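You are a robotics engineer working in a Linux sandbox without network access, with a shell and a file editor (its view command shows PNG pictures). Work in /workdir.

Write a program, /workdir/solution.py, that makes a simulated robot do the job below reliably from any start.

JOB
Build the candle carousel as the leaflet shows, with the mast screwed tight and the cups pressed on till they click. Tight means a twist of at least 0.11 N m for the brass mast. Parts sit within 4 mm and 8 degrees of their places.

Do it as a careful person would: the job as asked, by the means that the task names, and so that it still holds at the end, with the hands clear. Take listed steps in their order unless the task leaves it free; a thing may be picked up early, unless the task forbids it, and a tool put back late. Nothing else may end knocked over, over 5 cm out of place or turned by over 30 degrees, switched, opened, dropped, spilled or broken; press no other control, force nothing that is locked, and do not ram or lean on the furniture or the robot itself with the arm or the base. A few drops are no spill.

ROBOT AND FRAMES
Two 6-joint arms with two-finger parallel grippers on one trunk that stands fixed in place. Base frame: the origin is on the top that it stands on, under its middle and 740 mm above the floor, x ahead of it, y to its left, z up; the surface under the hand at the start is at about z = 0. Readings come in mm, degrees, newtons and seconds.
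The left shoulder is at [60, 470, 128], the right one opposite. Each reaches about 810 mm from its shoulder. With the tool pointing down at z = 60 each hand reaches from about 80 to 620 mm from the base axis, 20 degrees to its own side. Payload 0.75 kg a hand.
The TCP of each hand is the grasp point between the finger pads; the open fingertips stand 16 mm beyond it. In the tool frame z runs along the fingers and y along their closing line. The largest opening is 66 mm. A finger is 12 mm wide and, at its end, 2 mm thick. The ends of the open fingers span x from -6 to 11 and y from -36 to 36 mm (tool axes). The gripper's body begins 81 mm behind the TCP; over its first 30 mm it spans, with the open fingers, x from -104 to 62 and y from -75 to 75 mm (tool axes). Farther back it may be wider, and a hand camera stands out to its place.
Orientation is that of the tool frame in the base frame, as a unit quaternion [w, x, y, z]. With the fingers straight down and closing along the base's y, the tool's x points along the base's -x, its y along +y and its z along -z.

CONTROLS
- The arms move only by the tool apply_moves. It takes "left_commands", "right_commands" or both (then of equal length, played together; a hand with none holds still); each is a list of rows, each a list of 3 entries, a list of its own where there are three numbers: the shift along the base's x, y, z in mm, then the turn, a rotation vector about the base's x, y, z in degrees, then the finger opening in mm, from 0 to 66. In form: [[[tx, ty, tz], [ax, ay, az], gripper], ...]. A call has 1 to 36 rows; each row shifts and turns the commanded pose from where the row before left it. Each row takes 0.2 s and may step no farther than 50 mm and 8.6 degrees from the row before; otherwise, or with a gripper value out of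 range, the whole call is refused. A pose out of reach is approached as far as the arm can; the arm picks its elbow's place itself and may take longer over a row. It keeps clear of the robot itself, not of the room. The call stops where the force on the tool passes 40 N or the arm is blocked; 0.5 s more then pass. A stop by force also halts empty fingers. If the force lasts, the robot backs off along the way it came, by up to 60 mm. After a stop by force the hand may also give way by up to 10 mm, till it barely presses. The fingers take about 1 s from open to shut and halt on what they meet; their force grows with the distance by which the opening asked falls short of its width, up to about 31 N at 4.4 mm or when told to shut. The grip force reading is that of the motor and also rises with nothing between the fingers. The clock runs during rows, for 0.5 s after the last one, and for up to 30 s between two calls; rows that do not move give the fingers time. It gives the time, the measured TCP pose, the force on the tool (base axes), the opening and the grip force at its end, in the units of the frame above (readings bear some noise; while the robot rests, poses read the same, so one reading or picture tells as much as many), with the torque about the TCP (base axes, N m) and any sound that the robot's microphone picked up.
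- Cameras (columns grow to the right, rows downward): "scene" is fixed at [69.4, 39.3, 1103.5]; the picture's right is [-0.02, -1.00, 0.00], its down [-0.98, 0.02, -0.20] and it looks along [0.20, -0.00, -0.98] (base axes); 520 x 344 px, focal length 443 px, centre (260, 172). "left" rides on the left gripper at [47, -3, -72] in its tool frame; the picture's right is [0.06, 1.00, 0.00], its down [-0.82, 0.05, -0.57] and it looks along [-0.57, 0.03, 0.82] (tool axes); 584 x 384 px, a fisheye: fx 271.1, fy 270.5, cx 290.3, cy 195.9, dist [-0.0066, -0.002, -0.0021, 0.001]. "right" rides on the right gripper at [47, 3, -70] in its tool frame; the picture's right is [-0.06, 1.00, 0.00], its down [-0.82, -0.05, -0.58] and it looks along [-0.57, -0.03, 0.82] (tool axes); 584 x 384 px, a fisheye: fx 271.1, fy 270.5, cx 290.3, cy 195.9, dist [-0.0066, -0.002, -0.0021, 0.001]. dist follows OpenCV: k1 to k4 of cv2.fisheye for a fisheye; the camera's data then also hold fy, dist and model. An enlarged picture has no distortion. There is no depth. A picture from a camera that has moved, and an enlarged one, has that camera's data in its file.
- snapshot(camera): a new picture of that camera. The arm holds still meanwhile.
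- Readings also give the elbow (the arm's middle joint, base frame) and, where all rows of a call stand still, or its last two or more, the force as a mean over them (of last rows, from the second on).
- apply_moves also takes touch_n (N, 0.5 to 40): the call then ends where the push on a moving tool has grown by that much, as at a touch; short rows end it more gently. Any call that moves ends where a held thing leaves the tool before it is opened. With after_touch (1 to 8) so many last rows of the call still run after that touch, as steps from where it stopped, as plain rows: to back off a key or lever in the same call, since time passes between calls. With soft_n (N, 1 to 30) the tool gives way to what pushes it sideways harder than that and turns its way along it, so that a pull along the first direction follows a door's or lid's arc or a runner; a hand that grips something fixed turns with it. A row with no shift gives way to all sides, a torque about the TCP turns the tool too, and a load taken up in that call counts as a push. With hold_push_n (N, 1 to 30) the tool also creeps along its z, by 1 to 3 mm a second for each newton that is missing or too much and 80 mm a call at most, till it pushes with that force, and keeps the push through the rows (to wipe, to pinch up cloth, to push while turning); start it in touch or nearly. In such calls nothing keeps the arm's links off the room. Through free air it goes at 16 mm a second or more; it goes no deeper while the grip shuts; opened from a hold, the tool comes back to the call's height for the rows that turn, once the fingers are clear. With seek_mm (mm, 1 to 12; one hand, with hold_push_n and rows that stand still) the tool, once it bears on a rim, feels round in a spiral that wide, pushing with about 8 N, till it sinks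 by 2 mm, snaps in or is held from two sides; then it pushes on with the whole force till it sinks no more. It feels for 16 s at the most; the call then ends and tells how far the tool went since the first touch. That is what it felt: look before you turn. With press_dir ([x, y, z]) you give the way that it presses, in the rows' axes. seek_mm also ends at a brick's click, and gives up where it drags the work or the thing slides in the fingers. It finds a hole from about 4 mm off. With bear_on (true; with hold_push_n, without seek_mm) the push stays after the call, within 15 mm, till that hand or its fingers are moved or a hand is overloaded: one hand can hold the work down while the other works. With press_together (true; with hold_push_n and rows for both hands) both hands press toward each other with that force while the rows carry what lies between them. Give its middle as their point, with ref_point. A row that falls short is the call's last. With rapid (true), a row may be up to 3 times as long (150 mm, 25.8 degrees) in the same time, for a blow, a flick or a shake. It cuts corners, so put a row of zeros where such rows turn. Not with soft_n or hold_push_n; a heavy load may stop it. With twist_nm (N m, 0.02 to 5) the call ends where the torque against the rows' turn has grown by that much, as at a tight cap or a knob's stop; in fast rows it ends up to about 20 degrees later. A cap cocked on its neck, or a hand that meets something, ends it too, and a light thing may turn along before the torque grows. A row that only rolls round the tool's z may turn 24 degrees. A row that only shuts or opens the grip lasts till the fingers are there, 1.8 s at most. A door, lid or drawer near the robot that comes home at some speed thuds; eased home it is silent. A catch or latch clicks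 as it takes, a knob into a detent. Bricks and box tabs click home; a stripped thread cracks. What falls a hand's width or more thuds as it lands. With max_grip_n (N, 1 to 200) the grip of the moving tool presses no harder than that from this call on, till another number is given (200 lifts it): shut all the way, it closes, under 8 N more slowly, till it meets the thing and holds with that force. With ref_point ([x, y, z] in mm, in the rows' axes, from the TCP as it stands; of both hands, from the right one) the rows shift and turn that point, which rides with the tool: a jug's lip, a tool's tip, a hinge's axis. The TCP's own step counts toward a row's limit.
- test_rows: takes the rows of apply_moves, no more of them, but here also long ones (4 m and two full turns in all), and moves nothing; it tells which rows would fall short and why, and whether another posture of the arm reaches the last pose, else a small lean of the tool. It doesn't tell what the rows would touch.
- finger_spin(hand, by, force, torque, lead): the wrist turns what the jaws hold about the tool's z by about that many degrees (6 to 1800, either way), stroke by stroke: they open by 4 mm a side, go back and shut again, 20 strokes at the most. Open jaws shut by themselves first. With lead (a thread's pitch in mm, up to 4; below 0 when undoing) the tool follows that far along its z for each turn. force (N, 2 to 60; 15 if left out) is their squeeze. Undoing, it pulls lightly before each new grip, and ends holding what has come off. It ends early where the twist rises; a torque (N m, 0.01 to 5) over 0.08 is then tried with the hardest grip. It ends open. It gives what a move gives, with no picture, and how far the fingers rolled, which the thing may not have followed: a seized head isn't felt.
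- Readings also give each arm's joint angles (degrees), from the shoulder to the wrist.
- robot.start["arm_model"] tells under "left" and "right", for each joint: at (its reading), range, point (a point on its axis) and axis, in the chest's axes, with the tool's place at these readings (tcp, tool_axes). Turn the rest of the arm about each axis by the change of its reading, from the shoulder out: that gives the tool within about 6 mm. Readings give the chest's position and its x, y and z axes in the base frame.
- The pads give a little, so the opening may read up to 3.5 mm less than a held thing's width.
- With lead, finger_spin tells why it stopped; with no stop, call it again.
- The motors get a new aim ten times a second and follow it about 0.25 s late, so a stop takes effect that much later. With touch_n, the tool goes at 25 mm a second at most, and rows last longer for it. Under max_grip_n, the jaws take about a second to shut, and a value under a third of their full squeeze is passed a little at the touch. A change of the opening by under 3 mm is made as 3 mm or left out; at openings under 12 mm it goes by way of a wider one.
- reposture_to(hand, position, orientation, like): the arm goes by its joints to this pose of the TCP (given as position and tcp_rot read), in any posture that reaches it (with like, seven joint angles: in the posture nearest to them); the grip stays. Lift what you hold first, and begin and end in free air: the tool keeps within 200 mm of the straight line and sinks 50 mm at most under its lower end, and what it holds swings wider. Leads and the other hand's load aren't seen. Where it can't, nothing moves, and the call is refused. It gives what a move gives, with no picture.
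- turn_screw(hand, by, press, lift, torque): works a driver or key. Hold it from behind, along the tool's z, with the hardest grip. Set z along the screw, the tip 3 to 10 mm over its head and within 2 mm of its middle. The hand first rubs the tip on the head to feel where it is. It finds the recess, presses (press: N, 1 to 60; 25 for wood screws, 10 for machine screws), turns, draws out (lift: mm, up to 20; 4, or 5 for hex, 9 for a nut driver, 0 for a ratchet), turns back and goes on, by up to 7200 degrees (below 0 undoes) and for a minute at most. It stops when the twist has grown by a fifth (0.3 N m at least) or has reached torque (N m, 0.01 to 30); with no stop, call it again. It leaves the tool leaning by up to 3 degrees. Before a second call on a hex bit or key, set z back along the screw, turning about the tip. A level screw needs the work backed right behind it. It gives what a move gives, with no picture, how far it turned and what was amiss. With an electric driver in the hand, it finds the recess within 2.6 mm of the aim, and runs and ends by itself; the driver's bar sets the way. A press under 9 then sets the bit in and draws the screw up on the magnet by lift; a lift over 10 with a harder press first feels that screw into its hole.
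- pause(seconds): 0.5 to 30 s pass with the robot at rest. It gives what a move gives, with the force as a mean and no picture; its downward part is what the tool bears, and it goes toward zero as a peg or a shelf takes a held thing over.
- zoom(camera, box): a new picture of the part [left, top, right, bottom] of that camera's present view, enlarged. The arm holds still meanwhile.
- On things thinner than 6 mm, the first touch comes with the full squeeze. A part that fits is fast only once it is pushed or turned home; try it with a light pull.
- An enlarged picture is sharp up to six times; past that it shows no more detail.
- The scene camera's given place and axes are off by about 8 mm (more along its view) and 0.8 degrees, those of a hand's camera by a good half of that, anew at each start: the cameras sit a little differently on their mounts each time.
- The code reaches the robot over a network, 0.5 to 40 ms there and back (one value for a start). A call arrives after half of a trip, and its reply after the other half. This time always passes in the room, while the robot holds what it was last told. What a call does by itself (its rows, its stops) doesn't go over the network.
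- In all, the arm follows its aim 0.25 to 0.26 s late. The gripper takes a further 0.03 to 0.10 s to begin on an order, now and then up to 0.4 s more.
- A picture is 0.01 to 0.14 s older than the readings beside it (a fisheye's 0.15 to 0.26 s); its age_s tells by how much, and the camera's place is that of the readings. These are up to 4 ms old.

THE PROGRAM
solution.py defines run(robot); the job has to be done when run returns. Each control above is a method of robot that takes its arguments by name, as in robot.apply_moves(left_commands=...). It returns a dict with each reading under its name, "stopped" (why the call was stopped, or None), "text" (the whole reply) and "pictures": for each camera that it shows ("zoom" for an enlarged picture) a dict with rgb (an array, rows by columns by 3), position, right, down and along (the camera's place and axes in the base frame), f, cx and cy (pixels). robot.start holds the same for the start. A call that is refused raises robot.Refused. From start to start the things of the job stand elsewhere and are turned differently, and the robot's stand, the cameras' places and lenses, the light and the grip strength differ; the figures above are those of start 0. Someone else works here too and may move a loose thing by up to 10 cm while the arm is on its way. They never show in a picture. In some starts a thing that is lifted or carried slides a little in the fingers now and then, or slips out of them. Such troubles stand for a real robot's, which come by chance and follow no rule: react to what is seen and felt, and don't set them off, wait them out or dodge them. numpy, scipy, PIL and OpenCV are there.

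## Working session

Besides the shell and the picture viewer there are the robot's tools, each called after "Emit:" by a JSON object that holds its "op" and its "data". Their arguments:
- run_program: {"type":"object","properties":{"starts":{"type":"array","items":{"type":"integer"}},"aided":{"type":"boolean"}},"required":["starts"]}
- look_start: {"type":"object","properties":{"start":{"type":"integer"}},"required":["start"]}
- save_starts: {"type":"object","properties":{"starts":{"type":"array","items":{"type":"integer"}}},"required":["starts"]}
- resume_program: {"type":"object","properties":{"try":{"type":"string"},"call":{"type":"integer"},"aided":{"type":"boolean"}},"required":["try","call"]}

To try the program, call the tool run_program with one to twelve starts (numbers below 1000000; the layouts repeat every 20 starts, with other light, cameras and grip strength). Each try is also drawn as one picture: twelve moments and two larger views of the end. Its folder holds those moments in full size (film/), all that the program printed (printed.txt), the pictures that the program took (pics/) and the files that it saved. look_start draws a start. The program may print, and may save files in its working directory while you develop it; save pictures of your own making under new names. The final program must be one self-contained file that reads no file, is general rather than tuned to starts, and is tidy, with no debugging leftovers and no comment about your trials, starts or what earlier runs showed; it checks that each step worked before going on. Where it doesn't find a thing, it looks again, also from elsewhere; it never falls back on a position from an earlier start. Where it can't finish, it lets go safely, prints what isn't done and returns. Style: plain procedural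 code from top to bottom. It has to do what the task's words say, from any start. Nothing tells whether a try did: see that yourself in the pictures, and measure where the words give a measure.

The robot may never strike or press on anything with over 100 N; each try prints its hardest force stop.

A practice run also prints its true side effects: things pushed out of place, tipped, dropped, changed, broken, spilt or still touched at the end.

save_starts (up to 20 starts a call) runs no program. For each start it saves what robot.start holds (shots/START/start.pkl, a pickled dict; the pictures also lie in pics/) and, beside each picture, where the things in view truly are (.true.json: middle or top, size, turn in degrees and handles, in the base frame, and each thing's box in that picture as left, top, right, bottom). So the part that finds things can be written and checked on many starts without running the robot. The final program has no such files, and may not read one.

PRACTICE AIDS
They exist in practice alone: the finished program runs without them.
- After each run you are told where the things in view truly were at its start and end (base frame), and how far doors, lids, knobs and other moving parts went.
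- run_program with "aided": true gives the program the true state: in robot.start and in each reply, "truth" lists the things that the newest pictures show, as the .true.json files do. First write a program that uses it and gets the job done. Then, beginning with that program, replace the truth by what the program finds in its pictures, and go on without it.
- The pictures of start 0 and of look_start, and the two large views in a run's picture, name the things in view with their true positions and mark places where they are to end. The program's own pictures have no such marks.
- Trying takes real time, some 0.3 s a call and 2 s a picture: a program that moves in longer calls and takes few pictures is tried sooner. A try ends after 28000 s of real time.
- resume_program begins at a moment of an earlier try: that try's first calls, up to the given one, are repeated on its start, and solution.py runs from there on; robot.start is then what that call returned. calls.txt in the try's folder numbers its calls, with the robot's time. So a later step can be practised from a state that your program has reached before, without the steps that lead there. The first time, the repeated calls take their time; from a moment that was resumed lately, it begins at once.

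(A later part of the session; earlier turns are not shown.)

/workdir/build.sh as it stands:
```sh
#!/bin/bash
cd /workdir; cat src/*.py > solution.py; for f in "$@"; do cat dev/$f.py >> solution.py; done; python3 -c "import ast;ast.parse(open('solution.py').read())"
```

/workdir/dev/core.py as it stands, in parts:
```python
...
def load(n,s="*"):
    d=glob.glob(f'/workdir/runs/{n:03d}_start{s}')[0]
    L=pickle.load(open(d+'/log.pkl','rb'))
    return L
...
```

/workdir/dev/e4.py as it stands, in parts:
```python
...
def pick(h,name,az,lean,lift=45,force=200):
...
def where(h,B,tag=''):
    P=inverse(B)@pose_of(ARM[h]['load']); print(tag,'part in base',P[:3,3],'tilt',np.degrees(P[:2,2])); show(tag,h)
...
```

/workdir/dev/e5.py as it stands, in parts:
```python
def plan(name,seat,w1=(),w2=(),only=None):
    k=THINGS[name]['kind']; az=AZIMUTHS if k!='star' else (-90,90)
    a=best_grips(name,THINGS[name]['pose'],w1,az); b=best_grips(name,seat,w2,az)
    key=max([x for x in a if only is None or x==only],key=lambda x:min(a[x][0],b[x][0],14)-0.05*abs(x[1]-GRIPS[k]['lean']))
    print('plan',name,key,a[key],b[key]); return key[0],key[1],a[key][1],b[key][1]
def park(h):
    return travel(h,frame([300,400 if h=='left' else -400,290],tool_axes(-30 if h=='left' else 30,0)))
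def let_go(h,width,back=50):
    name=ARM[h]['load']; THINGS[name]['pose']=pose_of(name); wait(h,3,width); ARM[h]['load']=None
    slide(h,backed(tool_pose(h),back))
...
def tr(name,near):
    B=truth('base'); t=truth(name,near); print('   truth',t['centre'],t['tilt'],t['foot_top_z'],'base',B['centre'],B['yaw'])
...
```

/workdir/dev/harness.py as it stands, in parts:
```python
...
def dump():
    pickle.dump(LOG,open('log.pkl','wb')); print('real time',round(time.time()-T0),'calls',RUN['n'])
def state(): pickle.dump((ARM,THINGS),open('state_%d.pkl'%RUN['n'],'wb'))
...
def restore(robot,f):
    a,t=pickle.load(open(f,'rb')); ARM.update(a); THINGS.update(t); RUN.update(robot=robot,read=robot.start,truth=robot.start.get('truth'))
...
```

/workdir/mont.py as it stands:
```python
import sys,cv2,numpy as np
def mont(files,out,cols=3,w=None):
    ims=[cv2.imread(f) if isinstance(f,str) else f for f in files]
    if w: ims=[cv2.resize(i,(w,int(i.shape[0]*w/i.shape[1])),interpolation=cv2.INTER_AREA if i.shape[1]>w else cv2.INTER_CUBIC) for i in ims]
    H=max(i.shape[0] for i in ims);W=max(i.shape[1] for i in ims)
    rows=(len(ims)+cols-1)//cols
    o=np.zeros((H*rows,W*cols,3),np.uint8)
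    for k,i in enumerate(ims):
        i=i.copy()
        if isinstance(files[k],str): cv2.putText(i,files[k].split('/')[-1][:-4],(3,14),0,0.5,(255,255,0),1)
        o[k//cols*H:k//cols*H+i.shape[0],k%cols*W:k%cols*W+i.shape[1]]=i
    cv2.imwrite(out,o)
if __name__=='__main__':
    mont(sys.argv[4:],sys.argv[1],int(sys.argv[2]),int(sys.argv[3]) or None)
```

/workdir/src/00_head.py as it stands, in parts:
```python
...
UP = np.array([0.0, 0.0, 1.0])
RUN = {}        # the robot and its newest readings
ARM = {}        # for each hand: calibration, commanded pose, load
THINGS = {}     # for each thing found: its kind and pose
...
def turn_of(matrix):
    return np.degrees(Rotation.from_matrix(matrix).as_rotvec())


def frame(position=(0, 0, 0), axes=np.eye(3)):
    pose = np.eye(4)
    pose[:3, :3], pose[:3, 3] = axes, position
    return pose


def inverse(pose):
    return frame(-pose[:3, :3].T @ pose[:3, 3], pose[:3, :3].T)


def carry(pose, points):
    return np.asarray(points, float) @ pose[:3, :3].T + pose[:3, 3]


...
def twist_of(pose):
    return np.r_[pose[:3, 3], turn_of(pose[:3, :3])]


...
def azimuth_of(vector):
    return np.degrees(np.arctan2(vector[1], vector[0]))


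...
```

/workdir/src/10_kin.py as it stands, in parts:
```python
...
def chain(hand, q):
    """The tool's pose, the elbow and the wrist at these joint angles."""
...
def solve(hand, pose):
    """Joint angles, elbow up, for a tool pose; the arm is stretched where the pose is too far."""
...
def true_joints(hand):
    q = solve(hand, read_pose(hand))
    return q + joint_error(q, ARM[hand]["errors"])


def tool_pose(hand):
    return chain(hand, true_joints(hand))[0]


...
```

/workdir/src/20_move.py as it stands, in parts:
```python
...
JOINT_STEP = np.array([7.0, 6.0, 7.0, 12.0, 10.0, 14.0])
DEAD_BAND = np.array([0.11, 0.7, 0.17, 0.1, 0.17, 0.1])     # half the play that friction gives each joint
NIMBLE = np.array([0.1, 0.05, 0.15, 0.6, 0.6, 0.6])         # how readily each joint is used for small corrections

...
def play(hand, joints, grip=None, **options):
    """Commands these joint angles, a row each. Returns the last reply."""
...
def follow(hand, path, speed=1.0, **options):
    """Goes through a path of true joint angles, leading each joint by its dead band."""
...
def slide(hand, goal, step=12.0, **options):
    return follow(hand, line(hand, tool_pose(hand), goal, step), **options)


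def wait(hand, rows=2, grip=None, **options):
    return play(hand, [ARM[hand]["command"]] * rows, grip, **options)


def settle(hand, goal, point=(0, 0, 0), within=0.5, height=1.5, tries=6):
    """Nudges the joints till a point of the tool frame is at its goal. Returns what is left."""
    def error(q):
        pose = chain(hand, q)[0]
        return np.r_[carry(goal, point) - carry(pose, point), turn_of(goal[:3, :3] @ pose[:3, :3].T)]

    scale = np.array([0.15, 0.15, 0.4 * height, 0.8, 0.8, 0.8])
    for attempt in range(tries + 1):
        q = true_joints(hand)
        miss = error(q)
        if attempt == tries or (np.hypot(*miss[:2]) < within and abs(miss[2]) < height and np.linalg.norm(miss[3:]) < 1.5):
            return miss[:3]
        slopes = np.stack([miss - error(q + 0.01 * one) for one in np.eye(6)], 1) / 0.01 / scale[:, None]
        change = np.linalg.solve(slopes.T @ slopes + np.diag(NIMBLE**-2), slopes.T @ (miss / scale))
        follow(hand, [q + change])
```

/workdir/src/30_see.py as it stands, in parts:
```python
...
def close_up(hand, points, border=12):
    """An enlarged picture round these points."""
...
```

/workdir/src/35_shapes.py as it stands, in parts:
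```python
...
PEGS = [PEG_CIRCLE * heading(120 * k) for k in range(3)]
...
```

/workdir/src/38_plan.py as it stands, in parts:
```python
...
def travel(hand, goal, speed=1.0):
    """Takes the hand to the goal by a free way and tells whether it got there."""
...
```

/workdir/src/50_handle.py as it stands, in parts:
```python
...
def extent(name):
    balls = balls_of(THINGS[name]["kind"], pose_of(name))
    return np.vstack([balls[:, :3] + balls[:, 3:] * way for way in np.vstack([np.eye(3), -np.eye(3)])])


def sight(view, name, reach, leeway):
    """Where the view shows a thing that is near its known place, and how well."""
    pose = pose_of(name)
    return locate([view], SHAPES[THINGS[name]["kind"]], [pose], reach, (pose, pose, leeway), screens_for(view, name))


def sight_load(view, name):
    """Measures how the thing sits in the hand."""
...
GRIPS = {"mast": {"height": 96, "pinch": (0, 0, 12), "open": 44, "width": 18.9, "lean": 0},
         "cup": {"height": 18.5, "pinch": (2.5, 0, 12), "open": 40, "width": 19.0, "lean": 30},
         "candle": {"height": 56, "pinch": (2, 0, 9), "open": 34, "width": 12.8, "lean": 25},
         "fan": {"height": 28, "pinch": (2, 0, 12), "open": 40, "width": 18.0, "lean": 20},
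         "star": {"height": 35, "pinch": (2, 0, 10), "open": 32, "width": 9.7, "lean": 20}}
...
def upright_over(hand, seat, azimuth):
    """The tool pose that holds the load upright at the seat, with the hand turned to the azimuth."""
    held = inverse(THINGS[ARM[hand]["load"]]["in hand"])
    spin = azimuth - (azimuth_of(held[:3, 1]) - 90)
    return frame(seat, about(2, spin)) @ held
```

```bash
cd /workdir/dev; cat > t2.py <<'E'
from core import *
D=pickle.load(open('../runs/022_start12/D.pkl','rb'))
for d in D[13:44]+D[44:57]:
    j=np.delete(np.array(d[5]),2); print(d[0],j,d[2]-j,d[1]-j)
R=np.array([d[2]-np.delete(np.array(d[5]),2) for d in D]); print(R.mean(0),R.std(0))
E
python3 t2.py; python3 -c "
import pickle
s=pickle.load(open('/workdir/shots/0/start.pkl','rb')); print(s['text']); print({k:v for k,v in s['pictures']['left'].items() if k!='rgb'})"
```

```text
down [ 70.4  21.3 112.4 -62.8  40.9 107.9] [ 0.07 -0.14  0.09  0.06  0.06  0.01] [ 0.46 -0.01  0.3  -0.03 -0.41  0.91]
press [ 70.4  21.3 112.4 -62.8  40.9 107.9] [ 0.1  -0.15  0.21 -0.31 -0.01  0.4 ] [ 0.46 -0.01  0.3  -0.03 -0.41  0.91]
press [ 70.5  21.3 112.5 -63.1  40.9 108.1] [-0.01 -0.19  0.17 -0.07 -0.11  0.04] [ 0.36  0.23  0.31  0.47 -0.51  0.71]
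press [ 70.5  21.3 112.5 -63.4  40.9 108.3] [ 0.04 -0.14  0.15  0.08 -0.01  0.12] [ 0.36  0.48  0.43  0.96 -0.61  0.51]
press [ 70.5  21.3 112.5 -63.4  40.9 108.3] [ 0.04 -0.14  0.15  0.08 -0.01  0.12] [ 0.36  0.72  0.54  1.15 -0.71  0.51]
press [ 70.5  21.3 112.5 -63.3  40.9 108.3] [ 0.04 -0.15  0.2  -0.13 -0.05  0.1 ] [ 0.36  0.96  0.66  1.25 -0.81  0.51]
press [ 70.5  21.3 112.5 -63.2  40.8 108.1] [-0.01 -0.17  0.15  0.04 -0.    0.03] [ 0.36  1.21  0.77  1.34 -0.81  0.71]
press [ 70.4  21.3 112.4 -62.9  40.8 107.8] [ 0.09 -0.19  0.27 -0.27 -0.01  0.34] [ 0.48  1.79  0.85  1.58 -1.34  0.7 ]
press [ 70.4  21.3 112.4 -62.9  40.8 107.7] [ 0.1  -0.14  0.18 -0.16  0.11  0.3 ] [ 1.39  1.18  0.76  0.72 -0.39  0.56]
press [ 70.5  21.3 112.5 -63.   40.8 107.9] [ 0.02 -0.13  0.07 -0.04  0.13  0.1 ] [-0.07  0.85  0.59  1.11 -0.58  0.48]
press [ 70.5  21.2 112.7 -63.6  40.8 108.5] [ 0.07 -0.08  0.12 -0.14 -0.03  0.25] [ 0.99  1.31  0.66  1.53 -0.72  0.5 ]
press [ 70.5  21.2 112.7 -63.6  40.7 108.5] [ 0.08 -0.05  0.07 -0.05  0.15  0.03] [-0.35  1.63  0.88  1.6  -0.55  0.14]
press [ 70.4  21.2 112.5 -62.9  40.6 107.6] [ 0.04 -0.11  0.14 -0.09  0.1   0.24] [-0.52  1.57  0.82  1.49 -0.99  1.61]
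press [ 70.4  21.2 112.5 -62.9  40.6 107.6] [ 0.04 -0.11  0.14 -0.09  0.1   0.24] [-0.29  2.1   0.87  1.33 -0.89  1.19]
press [ 70.4  21.2 112.5 -62.9  40.6 107.7] [ 0.02 -0.12  0.16 -0.11  0.08  0.14] [ 1.01  1.7   0.95  1.84 -0.45  1.13]
press [ 70.4  21.2 112.5 -62.9  40.8 107.8] [ 0.08 -0.12  0.21 -0.28 -0.02  0.34] [ 1.45  0.98  0.59  1.28 -0.43  1.34]
press [ 70.5  21.2 112.6 -63.4  40.7 108.3] [ 0.04 -0.12  0.23 -0.17 -0.02  0.17] [ 1.21  2.03  1.02  1.71 -1.28  0.85]
press [ 70.5  21.2 112.6 -63.4  40.7 108.2] [ 0.04 -0.11  0.21 -0.16 -0.01  0.26] [-0.31  1.47  0.91  1.8  -0.73 -0.  ]
press [ 70.4  21.1 112.6 -63.1  40.4 108. ] [-0.01 -0.11  0.25 -0.21 -0.07  0.23] [ 0.5   1.11  0.83  1.34 -0.92  1.35]
press [ 70.3  21.1 112.6 -63.   40.4 107.6] [ 0.11 -0.08  0.17 -0.15  0.08  0.2 ] [ 0.74  1.81  0.83  1.75 -0.94  1.36]
press [ 70.3  21.1 112.6 -62.8  40.3 107.3] [ 0.07 -0.1   0.13 -0.16  0.13  0.3 ] [ 1.48  1.18  0.72  1.28 -0.68  1.28]
press [ 70.3  21.1 112.6 -62.8  40.4 107.8] [ 0.04 -0.11  0.14 -0.13  0.02  0.11] [ 1.01  0.58  0.41  0.92 -0.24  1.83]
press [ 70.5  21.2 112.6 -63.3  40.7 108. ] [ 0.   -0.08  0.06  0.13  0.06  0.04] [ 1.19  1.31  0.68  1.25 -0.47  1.08]
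press [ 70.5  21.2 112.6 -63.3  40.7 108. ] [ 0.01 -0.09  0.07  0.13  0.07  0.06] [-0.32  1.44  0.61  1.65 -0.75  0.82]
press [ 70.4  21.2 112.6 -63.   40.5 108. ] [ 0.01 -0.18  0.18 -0.19 -0.01  0.19] [-0.36  1.7   0.73  1.71 -0.66  1.78]
press [ 70.4  21.2 112.6 -63.   40.6 107.9] [ 0.01 -0.16  0.15 -0.12 -0.04  0.08] [ 1.38  1.19  0.5   1.17 -0.36  1.22]
press [ 70.4  21.2 112.6 -63.3  40.6 108.1] [ 0.05 -0.18  0.25 -0.11 -0.11  0.22] [-0.41  2.05  0.85  1.64 -0.31  1.27]
press [ 70.4  21.2 112.6 -63.3  40.6 108.1] [ 0.08 -0.12  0.14  0.01  0.03  0.08] [ 0.3   1.59  0.54  1.64 -0.32  1.31]
press [ 70.4  21.2 112.6 -63.2  40.6 107.8] [ 0.09 -0.1   0.09 -0.    0.1   0.16] [ 1.05  0.89  0.53  1.1  -0.49  0.23]
press [ 70.5  21.2 112.6 -63.2  40.6 108. ] [-0.03 -0.13  0.15 -0.1  -0.02  0.08] [-0.64  1.4   0.73  0.9  -0.36  1.45]
press [ 70.4  21.2 112.5 -63.   40.7 107.9] [ 0.06 -0.12  0.24 -0.29 -0.08  0.26] [ 1.14  1.8   1.17  2.05 -0.93  1.41]
free [ 19.2  -5.4 139.6  21.8  34.4 -57.5] [-0.02 -0.19  0.12  0.04 -0.03  0.04] [ 0.09  0.02 -0.12  0.01 -0.14 -0.01]
air [ 19.2  -5.2 139.7  21.9  34.2 -57.7] [-0.02 -0.21  0.1   0.08 -0.08  0.06] [ 0.2  -0.22 -0.07 -0.05 -0.03  0.26]
air [ 19.2  -5.2 139.7  21.4  34.3 -57.5] [ 0.   -0.15  0.07 -0.01  0.03  0.01] [ 0.11 -0.87 -0.27  0.3  -0.05 -0.02]
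air [ 19.3  -5.1 139.7  21.7  34.1 -57.5] [-0.06 -0.11  0.06 -0.01 -0.    0.13] [-0.03 -0.14 -0.38  0.21  0.23  0.07]
air [ 19.3  -4.9 139.7  22.   34.1 -57.6] [-0.08 -0.08  0.1   0.07 -0.03 -0.07] [ 0.09 -0.34 -0.41 -0.14  0.18  0.17]
air [ 19.3  -4.6 139.7  22.   34.1 -57.6] [ 0.01 -0.16  0.13 -0.09  0.    0.12] [-0.   -0.26 -0.02 -0.23  0.02  0.07]
air [ 19.3  -4.6 139.7  21.5  34.3 -57.6] [-0.09 -0.13  0.13  0.2   0.16 -0.12] [ 0.06 -0.89 -0.19  0.22  0.05  0.04]
air [ 19.3  -4.3 139.7  21.9  34.3 -58. ] [-0.06 -0.13  0.13  0.06  0.05 -0.1 ] [-0.09 -0.47 -0.2  -0.1   0.12  0.4 ]
air [ 19.3  -4.5 139.7  21.9  34.3 -57.5] [ 0.03 -0.07  0.1  -0.01  0.03 -0.02] [ 0.04 -1.17 -0.35 -0.05 -0.1  -0.05]
air [ 19.4  -4.6 139.7  21.7  34.  -57.4] [ 0.02 -0.08  0.19  0.07 -0.08  0.01] [ 0.01 -1.29 -0.22 -0.01  0.12 -0.01]
air [ 19.4  -4.6 139.7  21.7  34.  -57.4] [ 0.01 -0.1   0.15  0.05 -0.03  0.03] [-0.03 -0.69 -0.34  0.12  0.06 -0.05]
air [ 19.4  -4.6 139.7  21.2  34.  -57.2] [-0.   -0.12  0.1   0.09  0.06  0.04] [-0.05 -0.54 -0.18  0.5   0.15 -0.29]
air [ 19.3  -4.2 139.7  21.7  34.3 -57.7] [-0.   -0.14  0.15  0.19  0.01 -0.15] [-0.04 -0.36 -0.05  0.02 -0.01  0.24]
[ 0.   -0.13  0.12 -0.    0.02  0.06] [0.05 0.04 0.06 0.14 0.07 0.15]
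clock: 0.0
left_position: [394.9, 469.9, 203.4]
left_tcp_rot: [-0.006, 0.0, 1.0, 0.002]
left_force: [0.3, 0.4, -0.1]
left_wrist_torque: [-0.01, -0.02, 0.02]
left_gripper_width: 65.9
left_finger_force: 0.1
left_joint angles: [0.2, -3.9, 0.0, 99.3, -0.2, 85.4, 0.1]
left_elbow: [99.0, 470.0, 431.2]
right_position: [267.1, -353.6, 312.2]
right_tcp_rot: [-0.006, -0.001, 1.0, -0.003]
right_force: [0.1, 0.6, 0.1]
right_wrist_torque: [-0.01, 0.0, 0.0]
right_gripper_width: 65.9
right_finger_force: 0.2
right_joint angles: [29.3, -20.3, 0.0, 94.5, 0.0, 106.7, 29.2]
right_elbow: [18.1, -493.9, 430.0]
chest position: [0.1, -0.0, 128.1]
chest axes: [[1.0, 0.0004, 0.0], [-0.0004, 1.0, 0.0], [0.0, 0.0, 1.0]]
{'position': array([348.8, 467.6, 275. ]), 'right': array([-0.0583,  0.9983,  0.0041]), 'down': array([0.824 , 0.0457, 0.5649]), 'along': array([ 0.5637,  0.0363, -0.8252]), 'f': 271.1, 'cx': 290.3, 'cy': 195.9, 'fy': 270.5, 'dist': array([-0.0066, -0.002 , -0.0021,  0.001 ]), 'model': 'fisheye', 'age_s': 0.219}
```

```bash
cd /workdir; python3 - <<'E'
s=open('src/20_move.py').read()
s=s.replace('''DEAD_BAND = np.array([0.11, 0.7, 0.17, 0.1, 0.17, 0.1])     # half the play that friction gives each joint
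''','''DEAD_BAND = np.array([0.11, 0.65, 0.18, 0.12, 0.15, 0.12])  # half the play that friction gives each joint
STIFFNESS = np.array([1.3, 5.5, 7.0, 1.2, 1.3, 0.15])       # N m for each degree that a joint lags
''')
i=s.index('def settle')
s=s[:i]+'''def settle(hand, goal, point=(0, 0, 0), within=0.5, height=1.5, tilt=1.2, tries=7):
    """Nudges the joints till a point of the tool frame is at its goal. Returns how far it is off sideways."""
    def error(q):
        pose = chain(hand, q)[0]
        return np.r_[carry(goal, point) - carry(pose, point), turn_of(goal[:3, :3] @ pose[:3, :3].T)]

    scale = np.array([0.15, 0.15, 0.4 * height, 0.5 * tilt, 0.5 * tilt, 0.8])
    for attempt in range(tries + 1):
        q = true_joints(hand)
        miss = error(q)
        worst = max(np.hypot(*miss[:2]) / within, abs(miss[2]) / height, np.hypot(*miss[3:5]) / tilt)
        if attempt == tries or worst < 1 + 0.12 * attempt:
            return np.hypot(*miss[:2])
        slopes = np.stack([miss - error(q + 0.01 * one) for one in np.eye(6)], 1) / 0.01 / scale[:, None]
        change = np.linalg.solve(slopes.T @ slopes + np.diag(NIMBLE**-2), slopes.T @ (miss / scale))
        follow(hand, [q + 0.85 * change])


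def lag_for(hand, force):
    """By how much the command has to lead the joints for the tool to push with this force."""
    q = true_joints(hand)
    levers = np.array([chain(hand, q + 0.01 * one)[0][:3, 3] - chain(hand, q)[0][:3, 3] for one in np.eye(6)])
    return levers @ force / np.radians(0.01) / 1000 / STIFFNESS
'''
open('src/20_move.py','w').write(s)
E
cat > dev/e6.py <<'E'
def hover2(h,target,seat,az,gap,lee):
    name=ARM[h]['load']; th=THINGS[name]; RUN['tag']='hover '+name
    S=lambda g: upright_over(h,carry(THINGS[target]['pose'],seat)+[0,0,g],az)
    print('travel',travel(h,S(gap+22))); wait(h,1)
    s=sight_load(close_up(h,extent(name)),name); print('hover ',twist_of(th['in hand']),'%.2f'%s)
    B=THINGS[target]['pose']
    p,s=sight(close_up(h,extent(target) if target!='mast' else carry(B,[(0,0,150),(0,0,90)])),target,5,lee); print('target',twist_of(inverse(B)@p),'%.2f'%s)
    if s>0.5: THINGS[target]['pose']=p
    slide(h,S(gap+6)); slide(h,S(gap),speed=.3); n=RUN['n']; print('settle',settle(h,S(gap),th['in hand'][:3,3],0.5,1.2),RUN['n']-n)
    return S
def put(h,name,target,seat,az,gap,forces,lee,key):
    S=hover2(h,target,seat,az,gap,lee); B=THINGS[target]['pose']@frame(seat); where(h,B,'hover'); state()
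    slide(h,S(0),step=3,speed=0.15); where(h,B,'down'); tr(key,B[:3,3])
    q0=ARM[h]['command'].copy()
    for F in forces:
        r=play(h,[q0+lag_for(h,-F*UP)]*3); where(h,B,'F %d'%F); tr(key,B[:3,3])
        if 'snap' in r['text'] or r['stopped']: break
    play(h,[q0]*2)
    print('  in hand',sight_load(close_up(h,extent(name)),name),twist_of(THINGS[name]['in hand'])); where(h,B,'   now')
    let_go(h,GRIPS[THINGS[name]['kind']]['open'],40); tr(key,B[:3,3])
    p,s=sight(close_up(h,extent(name)),name,5,[3,3,3,3,3,3]); print('sight',twist_of(inverse(B)@p),'%.2f'%s); THINGS[name]['pose']=p; state()
E
cat > dev/x.py <<'E'
def run(robot):
    restore(robot,'/workdir/runs/019_start12/state_8.pkl')
    last=None
    for name,k in (('cup 1',0),('cup 2',2),('cup 3',1)):
        seat=PEGS[k]+14.2*UP
        h,lean,a1,a2=plan(name,THINGS['base']['pose']@frame(seat),(),['base'])
        if last and last!=h: park(last)
        last=h
        pick(h,name,a1,lean)
        put(h,name,'base',seat,a2,10,(5,10,15,20,25),[3,3,1,.2,.2,1],'cup')
    dump()
E
./build.sh harness e4 e5 e6 x
```

```text
(no output)
```

Emit:
{"op": "resume_program", "data": {"try": "runs/019_start12", "call": 137, "aided": true}}

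```text
start 12: the program ran to its end; ended at 322 s after 103 calls; force stops 0; side effects: none; picture: runs/023_start12/film.png
truly, at the start (base frame, mm): chime candle middle [375.0, -140.0, 53.0], turned -90.0 degrees; chime candle middle [375.0, -190.0, 53.0], turned -90.0 degrees; chime candle middle [375.0, -240.0, 53.0], turned -90.0 degrees; brass fan wheel middle [355.0, 245.0, 29.0], turned -90.0 degrees; red star middle [215.0, 250.0, 43.0], turned -90.0 degrees; brass mast middle [245.0, 145.0, 84.0], turned -90.0 degrees; brass candle cup middle [300.0, -194.0, 24.0], turned 49.0 degrees; brass candle cup middle [160.0, -222.0, 24.0], turned -33.0 degrees; brass candle cup middle [185.0, -45.0, 24.0], turned 60.0 degrees; red iron base middle [305.0, 10.0, 21.0], turned -90.0 degrees; green work board middle [395.0, 10.0, 18.0], turned -90.0 degrees; leaflet middle [549.0, 10.0, 142.0], turned -90.0 degrees
truly, at the end (base frame, mm): chime candle middle [375.0, -140.0, 53.0], turned -90.0 degrees; chime candle middle [375.0, -190.0, 53.0], turned -90.0 degrees; chime candle middle [375.0, -240.0, 53.0], turned -90.0 degrees; brass fan wheel middle [355.0, 245.0, 29.0], turned -90.0 degrees; red star middle [215.0, 250.0, 43.0], turned -90.0 degrees; brass mast middle [299.0, 9.0, 98.0], turned -13.0 degrees; brass candle cup middle [346.0, 5.0, 38.0], turned -146.0 degrees; brass candle cup middle [272.0, -29.0, 38.0], turned 174.0 degrees; brass candle cup middle [280.0, 52.0, 38.0], turned 1.0 degrees; red iron base middle [299.0, 9.0, 21.0], turned -95.0 degrees; green work board middle [395.0, 10.0, 18.0], turned -90.0 degrees; leaflet middle [549.0, 10.0, 142.0], turned -90.0 degrees
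, 9.0, 21.0] -95.0
sight [  -0.77   -0.42    1.3    -0.28    0.01 -145.17] 0.85
plan cup 3 ('right', 50) (np.float64(13.565328175075006), 45) (np.float64(9.372403076581133), 0)
travel True
sight [-0.68  0.54  0.93 -0.19  0.16  0.  ] 0.77
settle 0.7041641233969961
sight [-0.04  0.22  0.12  0.02 -0.02 -0.01] 0.80
before [  15.82   -0.32   22.91   50.52 -122.15  -23.09]
shut: open 17.4 grip 32.3 F [0.0, -0.8, 3.2] T [-0.01, 0.11, -0.02]
shut   [  16.06    0.1    24.12   50.54 -121.81  -23.1 ] 0.81
lifted: open 17.4 grip 32.0 F [1.1, 0.7, -7.2] T [0.03, 0.05, 0.18]
lifted [  16.05    0.08   24.13   50.54 -121.83  -23.1 ] 0.73
travel True
hover  [  16.05    0.1    24.06   50.57 -121.85  -23.08] 0.77
target [ 0.24 -0.17  0.01 -0.03  0.03 -0.43] 0.91
settle 0.4031785049776224 4
hover part in base [ 0.4  -0.12 10.33] tilt [-0.5  -0.34]
hover: open 17.4 grip 32.2 F [-1.2, -8.2, -0.8] T [0.14, 0.16, 0.09]
down part in base [-0.57  1.25  4.81] tilt [-0.24 -0.26]
down: open 17.4 grip 31.8 F [-1.9, -9.8, 3.9] T [0.0, 0.02, 0.08]
   truth [279.0, 52.0, 43.0] 1 [28.0, 57.0] base [299.0, 9.0, 21.0] -95.0
F 5 part in base [-0.54  0.71  1.09] tilt [0.24 0.12]
F 5: open 17.4 grip 31.9 F [-1.3, -9.5, 7.9] T [-0.1, -0.06, -0.08]
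   truth [279.0, 52.0, 39.0] 0 [24.0, 53.0] base [299.0, 9.0, 21.0] -95.0
F 10 part in base [-0.43  0.66  1.  ] tilt [0.25 0.01]
F 10: open 17.4 grip 32.1 F [-1.6, -3.0, 11.6] T [-0.19, -0.17, -0.15]
   truth [280.0, 52.0, 39.0] 0 [24.0, 53.0] base [299.0, 9.0, 21.0] -95.0
F 15 part in base [-0.33  0.67  1.  ] tilt [0.25 0.01]
F 15: open 17.4 grip 32.2 F [-2.2, -5.3, 16.8] T [-0.22, -0.09, -0.19]
   truth [280.0, 52.0, 39.0] 0 [24.0, 53.0] base [299.0, 9.0, 21.0] -95.0
F 20 part in base [-0.23  0.68  0.9 ] tilt [0.25 0.01]
F 20: open 17.4 grip 32.0 F [-3.5, -7.6, 20.3] T [-0.22, -0.21, -0.1]
   truth [280.0, 52.0, 39.0] 0 [24.0, 53.0] base [299.0, 9.0, 21.0] -95.0
   [98 apply_moves] None ['heard: snap']
F 25 part in base [-0.05  0.17 -0.11] tilt [0.5  0.08]
F 25: open 17.4 grip 32.2 F [-2.8, -12.3, 24.1] T [-0.1, -0.28, 0.03]
   truth [280.0, 52.0, 38.0] 0 [23.0, 52.0] base [299.0, 9.0, 21.0] -95.0
  in hand 0.7581797864148228 [  15.99    0.04   23.98   50.46 -122.01  -23.14]
   now part in base [-0.09  0.28 -0.12] tilt [0.4  0.25]
   now: open 17.4 grip 31.8 F [-2.8, -13.7, 2.3] T [0.06, 0.09, 0.11]
   truth [280.0, 52.0, 38.0] 0 [23.0, 52.0] base [299.0, 9.0, 21.0] -95.0
sight [ -1.09   0.23   0.18  -0.32   0.16 -39.29] 0.80
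real time 197 calls 103
```

```bash
cd /workdir; cat runs/023_start12/printed.txt; ls runs/023_start12
```

```text
plan cup 1 ('right', 50) (np.float64(13.939938934678487), -30) (np.float64(13.39641369571114), 135)
travel True
sight [-1.67 -0.02  0.1   0.06  0.47  0.  ] 0.78
settle 0.2867487067788109
sight [-0.01 -0.26  0.73  0.02 -0.07 -0.  ] 0.79
before [  15.34   -0.34   22.55  -33.73 -126.29   16.21]
shut: open 36.5 grip 32.4 F [0.0, -5.5, 1.3] T [0.13, 0.12, 0.08]
shut   [  15.43   -0.02   22.7   -33.71 -126.25   16.22] 0.80
lifted: open 36.5 grip 32.0 F [-0.1, 1.3, -5.4] T [0.11, 0.01, 0.17]
lifted [  15.47   -0.01   22.6   -33.83 -126.11   16.16] 0.75
travel True
hover  [  15.54   -0.02   22.54  -33.8  -126.08   16.18] 0.80
target [-0.34 -0.22 -0.29  0.04 -0.09 -0.  ] 0.91
settle 0.44356846124433735 1
hover part in base [ 0.35 -0.28 10.17] tilt [ 0.03 -0.03]
hover: open 36.5 grip 32.0 F [-5.0, -3.6, 1.0] T [0.14, -0.08, -0.14]
down part in base [ 0.46 -0.2   2.17] tilt [-0.11  0.08]
down: open 36.5 grip 32.0 F [1.9, 1.9, 2.6] T [-0.08, 0.14, 0.12]
   truth [346.0, 4.0, 39.0] 0 [25.0, 54.0] base [299.0, 9.0, 21.0] -95.0
F 5 part in base [ 0.21 -0.07  1.36] tilt [-0.2  -0.04]
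F 5: open 36.5 grip 32.1 F [-1.4, -0.9, 8.6] T [0.0, 0.02, 0.11]
   truth [346.0, 4.0, 39.0] 0 [24.0, 53.0] base [299.0, 9.0, 21.0] -95.0
F 10 part in base [0.3  0.03 1.37] tilt [-0.14 -0.01]
F 10: open 36.5 grip 32.0 F [3.3, 2.4, 12.9] T [-0.05, 0.14, 0.14]
   truth [346.0, 4.0, 39.0] 0 [24.0, 53.0] base [299.0, 9.0, 21.0] -95.0
F 15 part in base [ 0.64  0.11 -0.35] tilt [-0.24 -0.07]
F 15: open 36.5 grip 32.2 F [5.6, 4.1, 14.4] T [0.05, 0.2, 0.1]
   truth [346.0, 4.0, 38.0] 2 [23.0, 53.0] base [299.0, 9.0, 21.0] -95.0
   [28 apply_moves] None ['heard: snap']
F 20 part in base [ 0.13  0.22 -3.39] tilt [-0.19  0.08]
F 20: open 36.5 grip 32.0 F [-2.8, -2.3, 16.9] T [0.24, 0.13, -0.11]
   truth [346.0, 5.0, 38.0] 0 [23.0, 52.0] base [299.0, 9.0, 21.0] -95.0
  in hand 0.74841550874064 [  12.68    0.01   20.24  -33.92 -126.19   16.1 ]
   now part in base [0.2  0.3  0.28] tilt [-0.09  0.03]
   now: open 36.5 grip 31.4 F [-3.8, -2.8, -0.1] T [0.2, -0.15, -0.18]
   truth [346.0, 4.0, 38.0] 0 [23.0, 52.0] base [299.0, 9.0, 21.0] -95.0
sight [  1.81  -1.2    0.43  -0.28   0.02 170.09] 0.77
plan cup 2 ('right', 40) (np.float64(14.782360125277606), -180) (np.float64(15.009354216383482), 30)
travel True
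sight [-1.82  0.99  0.39  0.27 -0.31  0.  ] 0.83
settle 0.6742405709016568
sight [-0.1  -0.11  0.38 -0.1   0.09  0.  ] 0.82
before [ 13.44   0.46  25.92 168.95  -0.01 -61.88]
shut: open 17.4 grip 32.1 F [-1.2, -1.7, 1.7] T [-0.01, 0.25, 0.02]
shut   [ 12.67   0.12  26.71 168.85   0.78 -61.44] 0.83
lifted: open 17.4 grip 31.9 F [-0.4, 0.5, -5.5] T [0.13, -0.1, -0.06]
lifted [ 12.66   0.11  26.65 168.91   0.7  -61.35] 0.72
travel True
hover  [ 12.79   0.09  26.57 168.85   0.57 -61.63] 0.78
target [ 0.28  0.07  0.66 -0.09  0.03 -0.04] 0.90
settle 0.6791375355747037 4
hover part in base [0.3  0.61 9.11] tilt [0.02 0.03]
hover: open 17.4 grip 32.0 F [-0.6, -6.2, 1.3] T [0.01, 0.02, -0.01]
down part in base [0.31 2.54 5.88] tilt [-0.27 -0.42]
down: open 17.4 grip 31.8 F [-3.4, -3.8, 10.8] T [-0.29, 0.04, -0.19]
   truth [273.0, -28.0, 44.0] 0 [29.0, 58.0] base [299.0, 9.0, 21.0] -95.0
F 5 part in base [0.98 1.99 5.11] tilt [-0.55 -0.2 ]
F 5: open 17.4 grip 31.8 F [-2.9, -7.4, 14.6] T [-0.06, 0.15, 0.05]
   truth [273.0, -28.0, 43.0] 1 [28.0, 58.0] base [299.0, 9.0, 21.0] -95.0
F 10 part in base [1.   2.04 5.13] tilt [-0.56 -0.31]
F 10: open 17.4 grip 31.9 F [-3.5, -4.5, 18.0] T [-0.28, -0.05, -0.19]
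   truth [273.0, -28.0, 43.0] 2 [27.0, 58.0] base [299.0, 9.0, 21.0] -95.0
   [64 apply_moves] None ['heard: snap']
F 15 part in base [ 0.23  0.27 -0.21] tilt [-0.02  0.13]
F 15: open 17.4 grip 32.7 F [-1.4, -3.3, 15.7] T [0.03, -0.02, -0.06]
   truth [272.0, -30.0, 38.0] 0 [23.0, 52.0] base [299.0, 9.0, 21.0] -95.0
  in hand 0.7593693868737985 [ 12.95   0.07  26.17 168.7    0.52 -62.11]
   now part in base [-0.15  0.04 -0.11] tilt [0.38 0.34]
   now: open 17.4 grip 32.1 F [-1.6, -2.3, 3.9] T [-0.02, -0.21, -0.16]
   truth [272.0, -30.0, 38.0] 0 [23.0, 52.0] base [299.0, 9.0, 21.0] -95.0
sight [  -0.77   -0.42    1.3    -0.28    0.01 -145.17] 0.85
plan cup 3 ('right', 50) (np.float64(13.565328175075006), 45) (np.float64(9.372403076581133), 0)
travel True
sight [-0.68  0.54  0.93 -0.19  0.16  0.  ] 0.77
settle 0.7041641233969961
sight [-0.04  0.22  0.12  0.02 -0.02 -0.01] 0.80
before [  15.82   -0.32   22.91   50.52 -122.15  -23.09]
shut: open 17.4 grip 32.3 F [0.0, -0.8, 3.2] T [-0.01, 0.11, -0.02]
shut   [  16.06    0.1    24.12   50.54 -121.81  -23.1 ] 0.81
lifted: open 17.4 grip 32.0 F [1.1, 0.7, -7.2] T [0.03, 0.05, 0.18]
lifted [  16.05    0.08   24.13   50.54 -121.83  -23.1 ] 0.73
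travel True
hover  [  16.05    0.1    24.06   50.57 -121.85  -23.08] 0.77
target [ 0.24 -0.17  0.01 -0.03  0.03 -0.43] 0.91
settle 0.4031785049776224 4
hover part in base [ 0.4  -0.12 10.33] tilt [-0.5  -0.34]
hover: open 17.4 grip 32.2 F [-1.2, -8.2, -0.8] T [0.14, 0.16, 0.09]
down part in base [-0.57  1.25  4.81] tilt [-0.24 -0.26]
down: open 17.4 grip 31.8 F [-1.9, -9.8, 3.9] T [0.0, 0.02, 0.08]
   truth [279.0, 52.0, 43.0] 1 [28.0, 57.0] base [299.0, 9.0, 21.0] -95.0
F 5 part in base [-0.54  0.71  1.09] tilt [0.24 0.12]
F 5: open 17.4 grip 31.9 F [-1.3, -9.5, 7.9] T [-0.1, -0.06, -0.08]
   truth [279.0, 52.0, 39.0] 0 [24.0, 53.0] base [299.0, 9.0, 21.0] -95.0
F 10 part in base [-0.43  0.66  1.  ] tilt [0.25 0.01]
F 10: open 17.4 grip 32.1 F [-1.6, -3.0, 11.6] T [-0.19, -0.17, -0.15]
   truth [280.0, 52.0, 39.0] 0 [24.0, 53.0] base [299.0, 9.0, 21.0] -95.0
F 15 part in base [-0.33  0.67  1.  ] tilt [0.25 0.01]
F 15: open 17.4 grip 32.2 F [-2.2, -5.3, 16.8] T [-0.22, -0.09, -0.19]
   truth [280.0, 52.0, 39.0] 0 [24.0, 53.0] base [299.0, 9.0, 21.0] -95.0
F 20 part in base [-0.23  0.68  0.9 ] tilt [0.25 0.01]
F 20: open 17.4 grip 32.0 F [-3.5, -7.6, 20.3] T [-0.22, -0.21, -0.1]
   truth [280.0, 52.0, 39.0] 0 [24.0, 53.0] base [299.0, 9.0, 21.0] -95.0
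   [98 apply_moves] None ['heard: snap']
F 25 part in base [-0.05  0.17 -0.11] tilt [0.5  0.08]
F 25: open 17.4 grip 32.2 F [-2.8, -12.3, 24.1] T [-0.1, -0.28, 0.03]
   truth [280.0, 52.0, 38.0] 0 [23.0, 52.0] base [299.0, 9.0, 21.0] -95.0
  in hand 0.7581797864148228 [  15.99    0.04   23.98   50.46 -122.01  -23.14]
   now part in base [-0.09  0.28 -0.12] tilt [0.4  0.25]
   now: open 17.4 grip 31.8 F [-2.8, -13.7, 2.3] T [0.06, 0.09, 0.11]
   truth [280.0, 52.0, 38.0] 0 [23.0, 52.0] base [299.0, 9.0, 21.0] -95.0
sight [ -1.09   0.23   0.18  -0.32   0.16 -39.29] 0.80
real time 197 calls 103
calls.txt
film
film.png
log.pkl
pics
printed.txt
solution.py
state_103.pkl
state_23.pkl
state_33.pkl
state_60.pkl
state_69.pkl
state_92.pkl
```

```bash
cd /workdir; python3 - <<'E'
s=open('src/20_move.py').read()
i=s.index('def settle'); j=s.index('def lag_for')
s=s[:i]+'''def miss_of(pose, goal, point):
    return np.r_[carry(goal, point) - carry(pose, point), turn_of(goal[:3, :3] @ pose[:3, :3].T)]


def nudge(hand, goal, point, height=1.2, tilt=1.2):
    """One small move that takes a point of the tool frame toward its goal, mostly by the nimble joints."""
    q, scale = true_joints(hand), np.array([0.15, 0.15, 0.4 * height, 0.5 * tilt, 0.5 * tilt, 0.8])
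    miss, *nudged = [miss_of(chain(hand, q + step)[0], goal, point) / scale for step in (0, *0.01 * np.eye(6))]
    slopes = (miss - nudged).T / 0.01
    return follow(hand, [q + 0.85 * np.linalg.solve(slopes.T @ slopes + np.diag(NIMBLE**-2), slopes.T @ miss)])


def settle(hand, goal, point, within=0.5, height=1.2, tilt=1.2, tries=7):
    """Nudges till the point is at its goal, and returns how far it is still off sideways."""
    for attempt in range(tries + 1):
        miss = miss_of(tool_pose(hand), goal, point)
        worst = max(np.hypot(*miss[:2]) / within, abs(miss[2]) / height, np.hypot(*miss[3:5]) / tilt)
        if attempt == tries or worst < 1 + 0.12 * attempt:
            return np.hypot(*miss[:2])
        nudge(hand, goal, point, height, tilt)


'''+s[j:]
open('src/20_move.py','w').write(s)
s=open('src/50_handle.py').read()
s=s.replace('"cup": {"height": 18.5,','"cup": {"height": 21,')
open('src/50_handle.py','w').write(s)
s=open('dev/e6.py').read()
s=s.replace("S(gap+22))); wait","S(gap+22))); slide(h,S(gap+8)); wait").replace("slide(h,S(gap+6)); slide(h,S(gap),speed=.3)","slide(h,S(gap),speed=.3)")
s=s.replace("""    slide(h,S(0),step=3,speed=0.15); where""","""    for d in (3,6,8):
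        nudge(h,S(gap-d),THINGS[name]['in hand'][:3,3]); where(h,B,'step')
    slide(h,S(0),step=3,speed=0.15); where""")
s=s.replace("tr(key,B[:3,3])","tr(key,B[:3,3]+[0,0,30])")
open('dev/e6.py','w').write(s)
E
cat > dev/x.py <<'E'
def run(robot):
    restore(robot,'/workdir/runs/023_start12/state_103.pkl')
    last='right'; B=THINGS['base']['pose']
    for c,k in (('cup 1',0),('cup 2',2),('cup 3',1)): THINGS[c]['pose']=B@frame(PEGS[k]+14.2*UP)
    for name,target,seat,gap,w2,key,lee,F in (('candle 1','cup 1',12,19.5,[],'chime',[2,2,1,.3,.3,1],(4,8,12)),('candle 2','cup 3',12,19.5,[],'chime',[2,2,1,.3,.3,1],(4,)),('candle 3','cup 2',12,19.5,[],'chime',[2,2,1,.3,.3,1],(4,)),
             ('fan','mast',128,25,['mast'],'fan',[1,1,1,.3,.3,1],(2,5)),('star','fan',26,16.5,[],'star',[2,2,2,3,3,10],(2,5))):
        seat=seat*UP
        if name=='fan': THINGS['fan']['pose']=THINGS['fan']['pose']
        S=THINGS[target]['pose']@frame(seat)
        if name=='star': S=frame(S[:3,3],THINGS['base']['pose'][:3,:3])
        h,lean,a1,a2=plan(name,S,(),w2)
        if last and last!=h: park(last)
        last=h
        pick(h,name,a1,lean,force=200 if name=='fan' else 20)
        put(h,name,target,seat,a2+azimuth_of(S[:3,0]),gap,F,lee,key)
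    park(h)
    dump()
E
./build.sh harness e4 e5 e6 x
```

```text
(no output)
```

Emit:
{"op": "resume_program", "data": {"try": "runs/023_start12", "call": 240, "aided": true}}

```text
start 12: the program ran to its end; ended at 548 s after 171 calls; force stops 0; side effects: none; picture: runs/024_start12/film.png
truly, at the start (base frame, mm): chime candle middle [375.0, -140.0, 53.0], turned -90.0 degrees; chime candle middle [375.0, -190.0, 53.0], turned -90.0 degrees; chime candle middle [375.0, -240.0, 53.0], turned -90.0 degrees; brass fan wheel middle [355.0, 245.0, 29.0], turned -90.0 degrees; red star middle [215.0, 250.0, 43.0], turned -90.0 degrees; brass mast middle [245.0, 145.0, 84.0], turned -90.0 degrees; brass candle cup middle [300.0, -194.0, 24.0], turned 49.0 degrees; brass candle cup middle [160.0, -222.0, 24.0], turned -33.0 degrees; brass candle cup middle [185.0, -45.0, 24.0], turned 60.0 degrees; red iron base middle [305.0, 10.0, 21.0], turned -90.0 degrees; green work board middle [395.0, 10.0, 18.0], turned -90.0 degrees; leaflet middle [549.0, 10.0, 142.0], turned -90.0 degrees
truly, at the end (base frame, mm): chime candle middle [355.0, -15.0, 72.0], turned 69.0 degrees; chime candle middle [302.0, 46.0, 72.0], turned -56.0 degrees; chime candle middle [275.0, -33.0, 72.0], turned -117.0 degrees; brass fan wheel middle [265.0, 82.0, 43.0], turned -67.0 degrees; red star middle [295.0, 5.0, 53.0], turned 84.0 degrees; brass mast middle [310.0, -1.0, 98.0], turned -25.0 degrees; brass candle cup middle [355.0, -15.0, 38.0], turned -158.0 degrees; brass candle cup middle [276.0, -33.0, 38.0], turned 161.0 degrees; brass candle cup middle [300.0, 45.0, 38.0], turned -11.0 degrees; soap bar middle [260.0, -735.0, 9.0], turned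 -2.0 degrees
41    0.03   38.76   85.82 -148.06   -7.89]
   now part in base [-0.84 -2.03  8.21] tilt [-0.35  0.97]
   now: open 16.8 grip 32.2 F [3.6, -10.3, 8.2] T [0.24, 0.18, 0.03]
   truth [265.0, 82.0, 43.0] 18 [2.0, 85.0] base [310.0, -1.0, 21.0] -107.0
sight [ -2.95  -4.07   7.22  -0.1   -2.77 -30.42] 0.29
plan star ('left', 20) (np.float64(8.24708413488159), 90) (np.float64(11.877931660995973), -90)
travel True
sight [-1.18  0.03  1.05 -0.21 -0.1  -0.06] 0.80
settle 0.3414556061090134
sight [-0.    0.31 -1.57 -0.7   0.07  0.16] 0.77
before [  14.39   -0.35   45.16  115.93 -116.11  -21.03]
shut: open 9.0 grip 18.6 F [-0.4, -1.3, 5.2] T [-0.14, -0.01, 0.01]
shut   [  13.32    0.25   43.43  116.14 -116.7   -20.19] 0.70
lifted: open 9.0 grip 18.1 F [-0.8, -1.6, -5.5] T [-0.16, -0.14, -0.02]
lifted [  13.73   -0.12   42.03  117.15 -117.13  -19.66] 0.66
travel True
hover  [  14.33   -0.06   42.57  116.58 -115.67  -21.31] 0.77
target [-0.33  3.57 -1.17 -4.02  0.7   2.8 ] 0.30
settle 0.3570067706824723 5
hover part in base [ 0.89 -0.14 16.33] tilt [2.86 0.74]
hover: open 9.0 grip 18.2 F [3.6, -7.7, 1.4] T [-0.19, -0.08, 0.05]
step part in base [ 0.81  0.37 15.72] tilt [2.83 0.63]
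step: open 9.0 grip 18.5 F [7.6, -12.7, 5.7] T [0.2, 0.17, -0.01]
step part in base [ 0.64  0.52 11.12] tilt [2.97 0.63]
step: open 9.0 grip 18.3 F [9.4, -14.0, 5.2] T [0.17, 0.19, -0.03]
step part in base [ 0.52  0.5  11.22] tilt [2.92 0.5 ]
step: open 9.0 grip 18.1 F [2.6, -3.4, -0.8] T [-0.12, -0.06, -0.01]
down part in base [ 1.28 -1.09  0.49] tilt [2.68 0.44]
down: open 9.0 grip 17.8 F [8.7, -12.9, 5.2] T [0.18, 0.17, -0.07]
   truth [295.0, 4.0, 215.0] 1 [184.0, 246.0] base [310.0, -1.0, 21.0] -107.0
F 2 part in base [ 0.72 -0.58 -0.58] tilt [2.55 0.45]
F 2: open 9.0 grip 18.3 F [6.8, -11.4, 3.6] T [0.08, 0.03, -0.01]
   truth [295.0, 4.0, 214.0] 2 [183.0, 244.0] base [310.0, -1.0, 21.0] -107.0
F 5 part in base [-0.47 -0.32 -1.64] tilt [2.85 0.36]
F 5: open 9.0 grip 17.8 F [1.6, -3.8, 0.3] T [-0.14, -0.1, 0.03]
   truth [294.0, 5.0, 212.0] 2 [182.0, 243.0] base [310.0, -1.0, 21.0] -107.0
  in hand 0.7979207979229694 [  14.1    -0.07   42.37  116.95 -115.99  -20.77]
   now part in base [-0.01 -0.5  -0.89] tilt [2.45 0.89]
   now: open 9.0 grip 18.2 F [4.5, -7.4, 2.5] T [0.19, 0.08, -0.02]
   [168 apply_moves] None ['heard: thud']
   truth [295.0, 5.0, 53.0] 1 [23.0, 83.0] base [310.0, -1.0, 21.0] -107.0
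sight [   0.12   -0.6    -0.41   -3.67   -0.95 -150.32] 0.20
real time 451 calls 171
```

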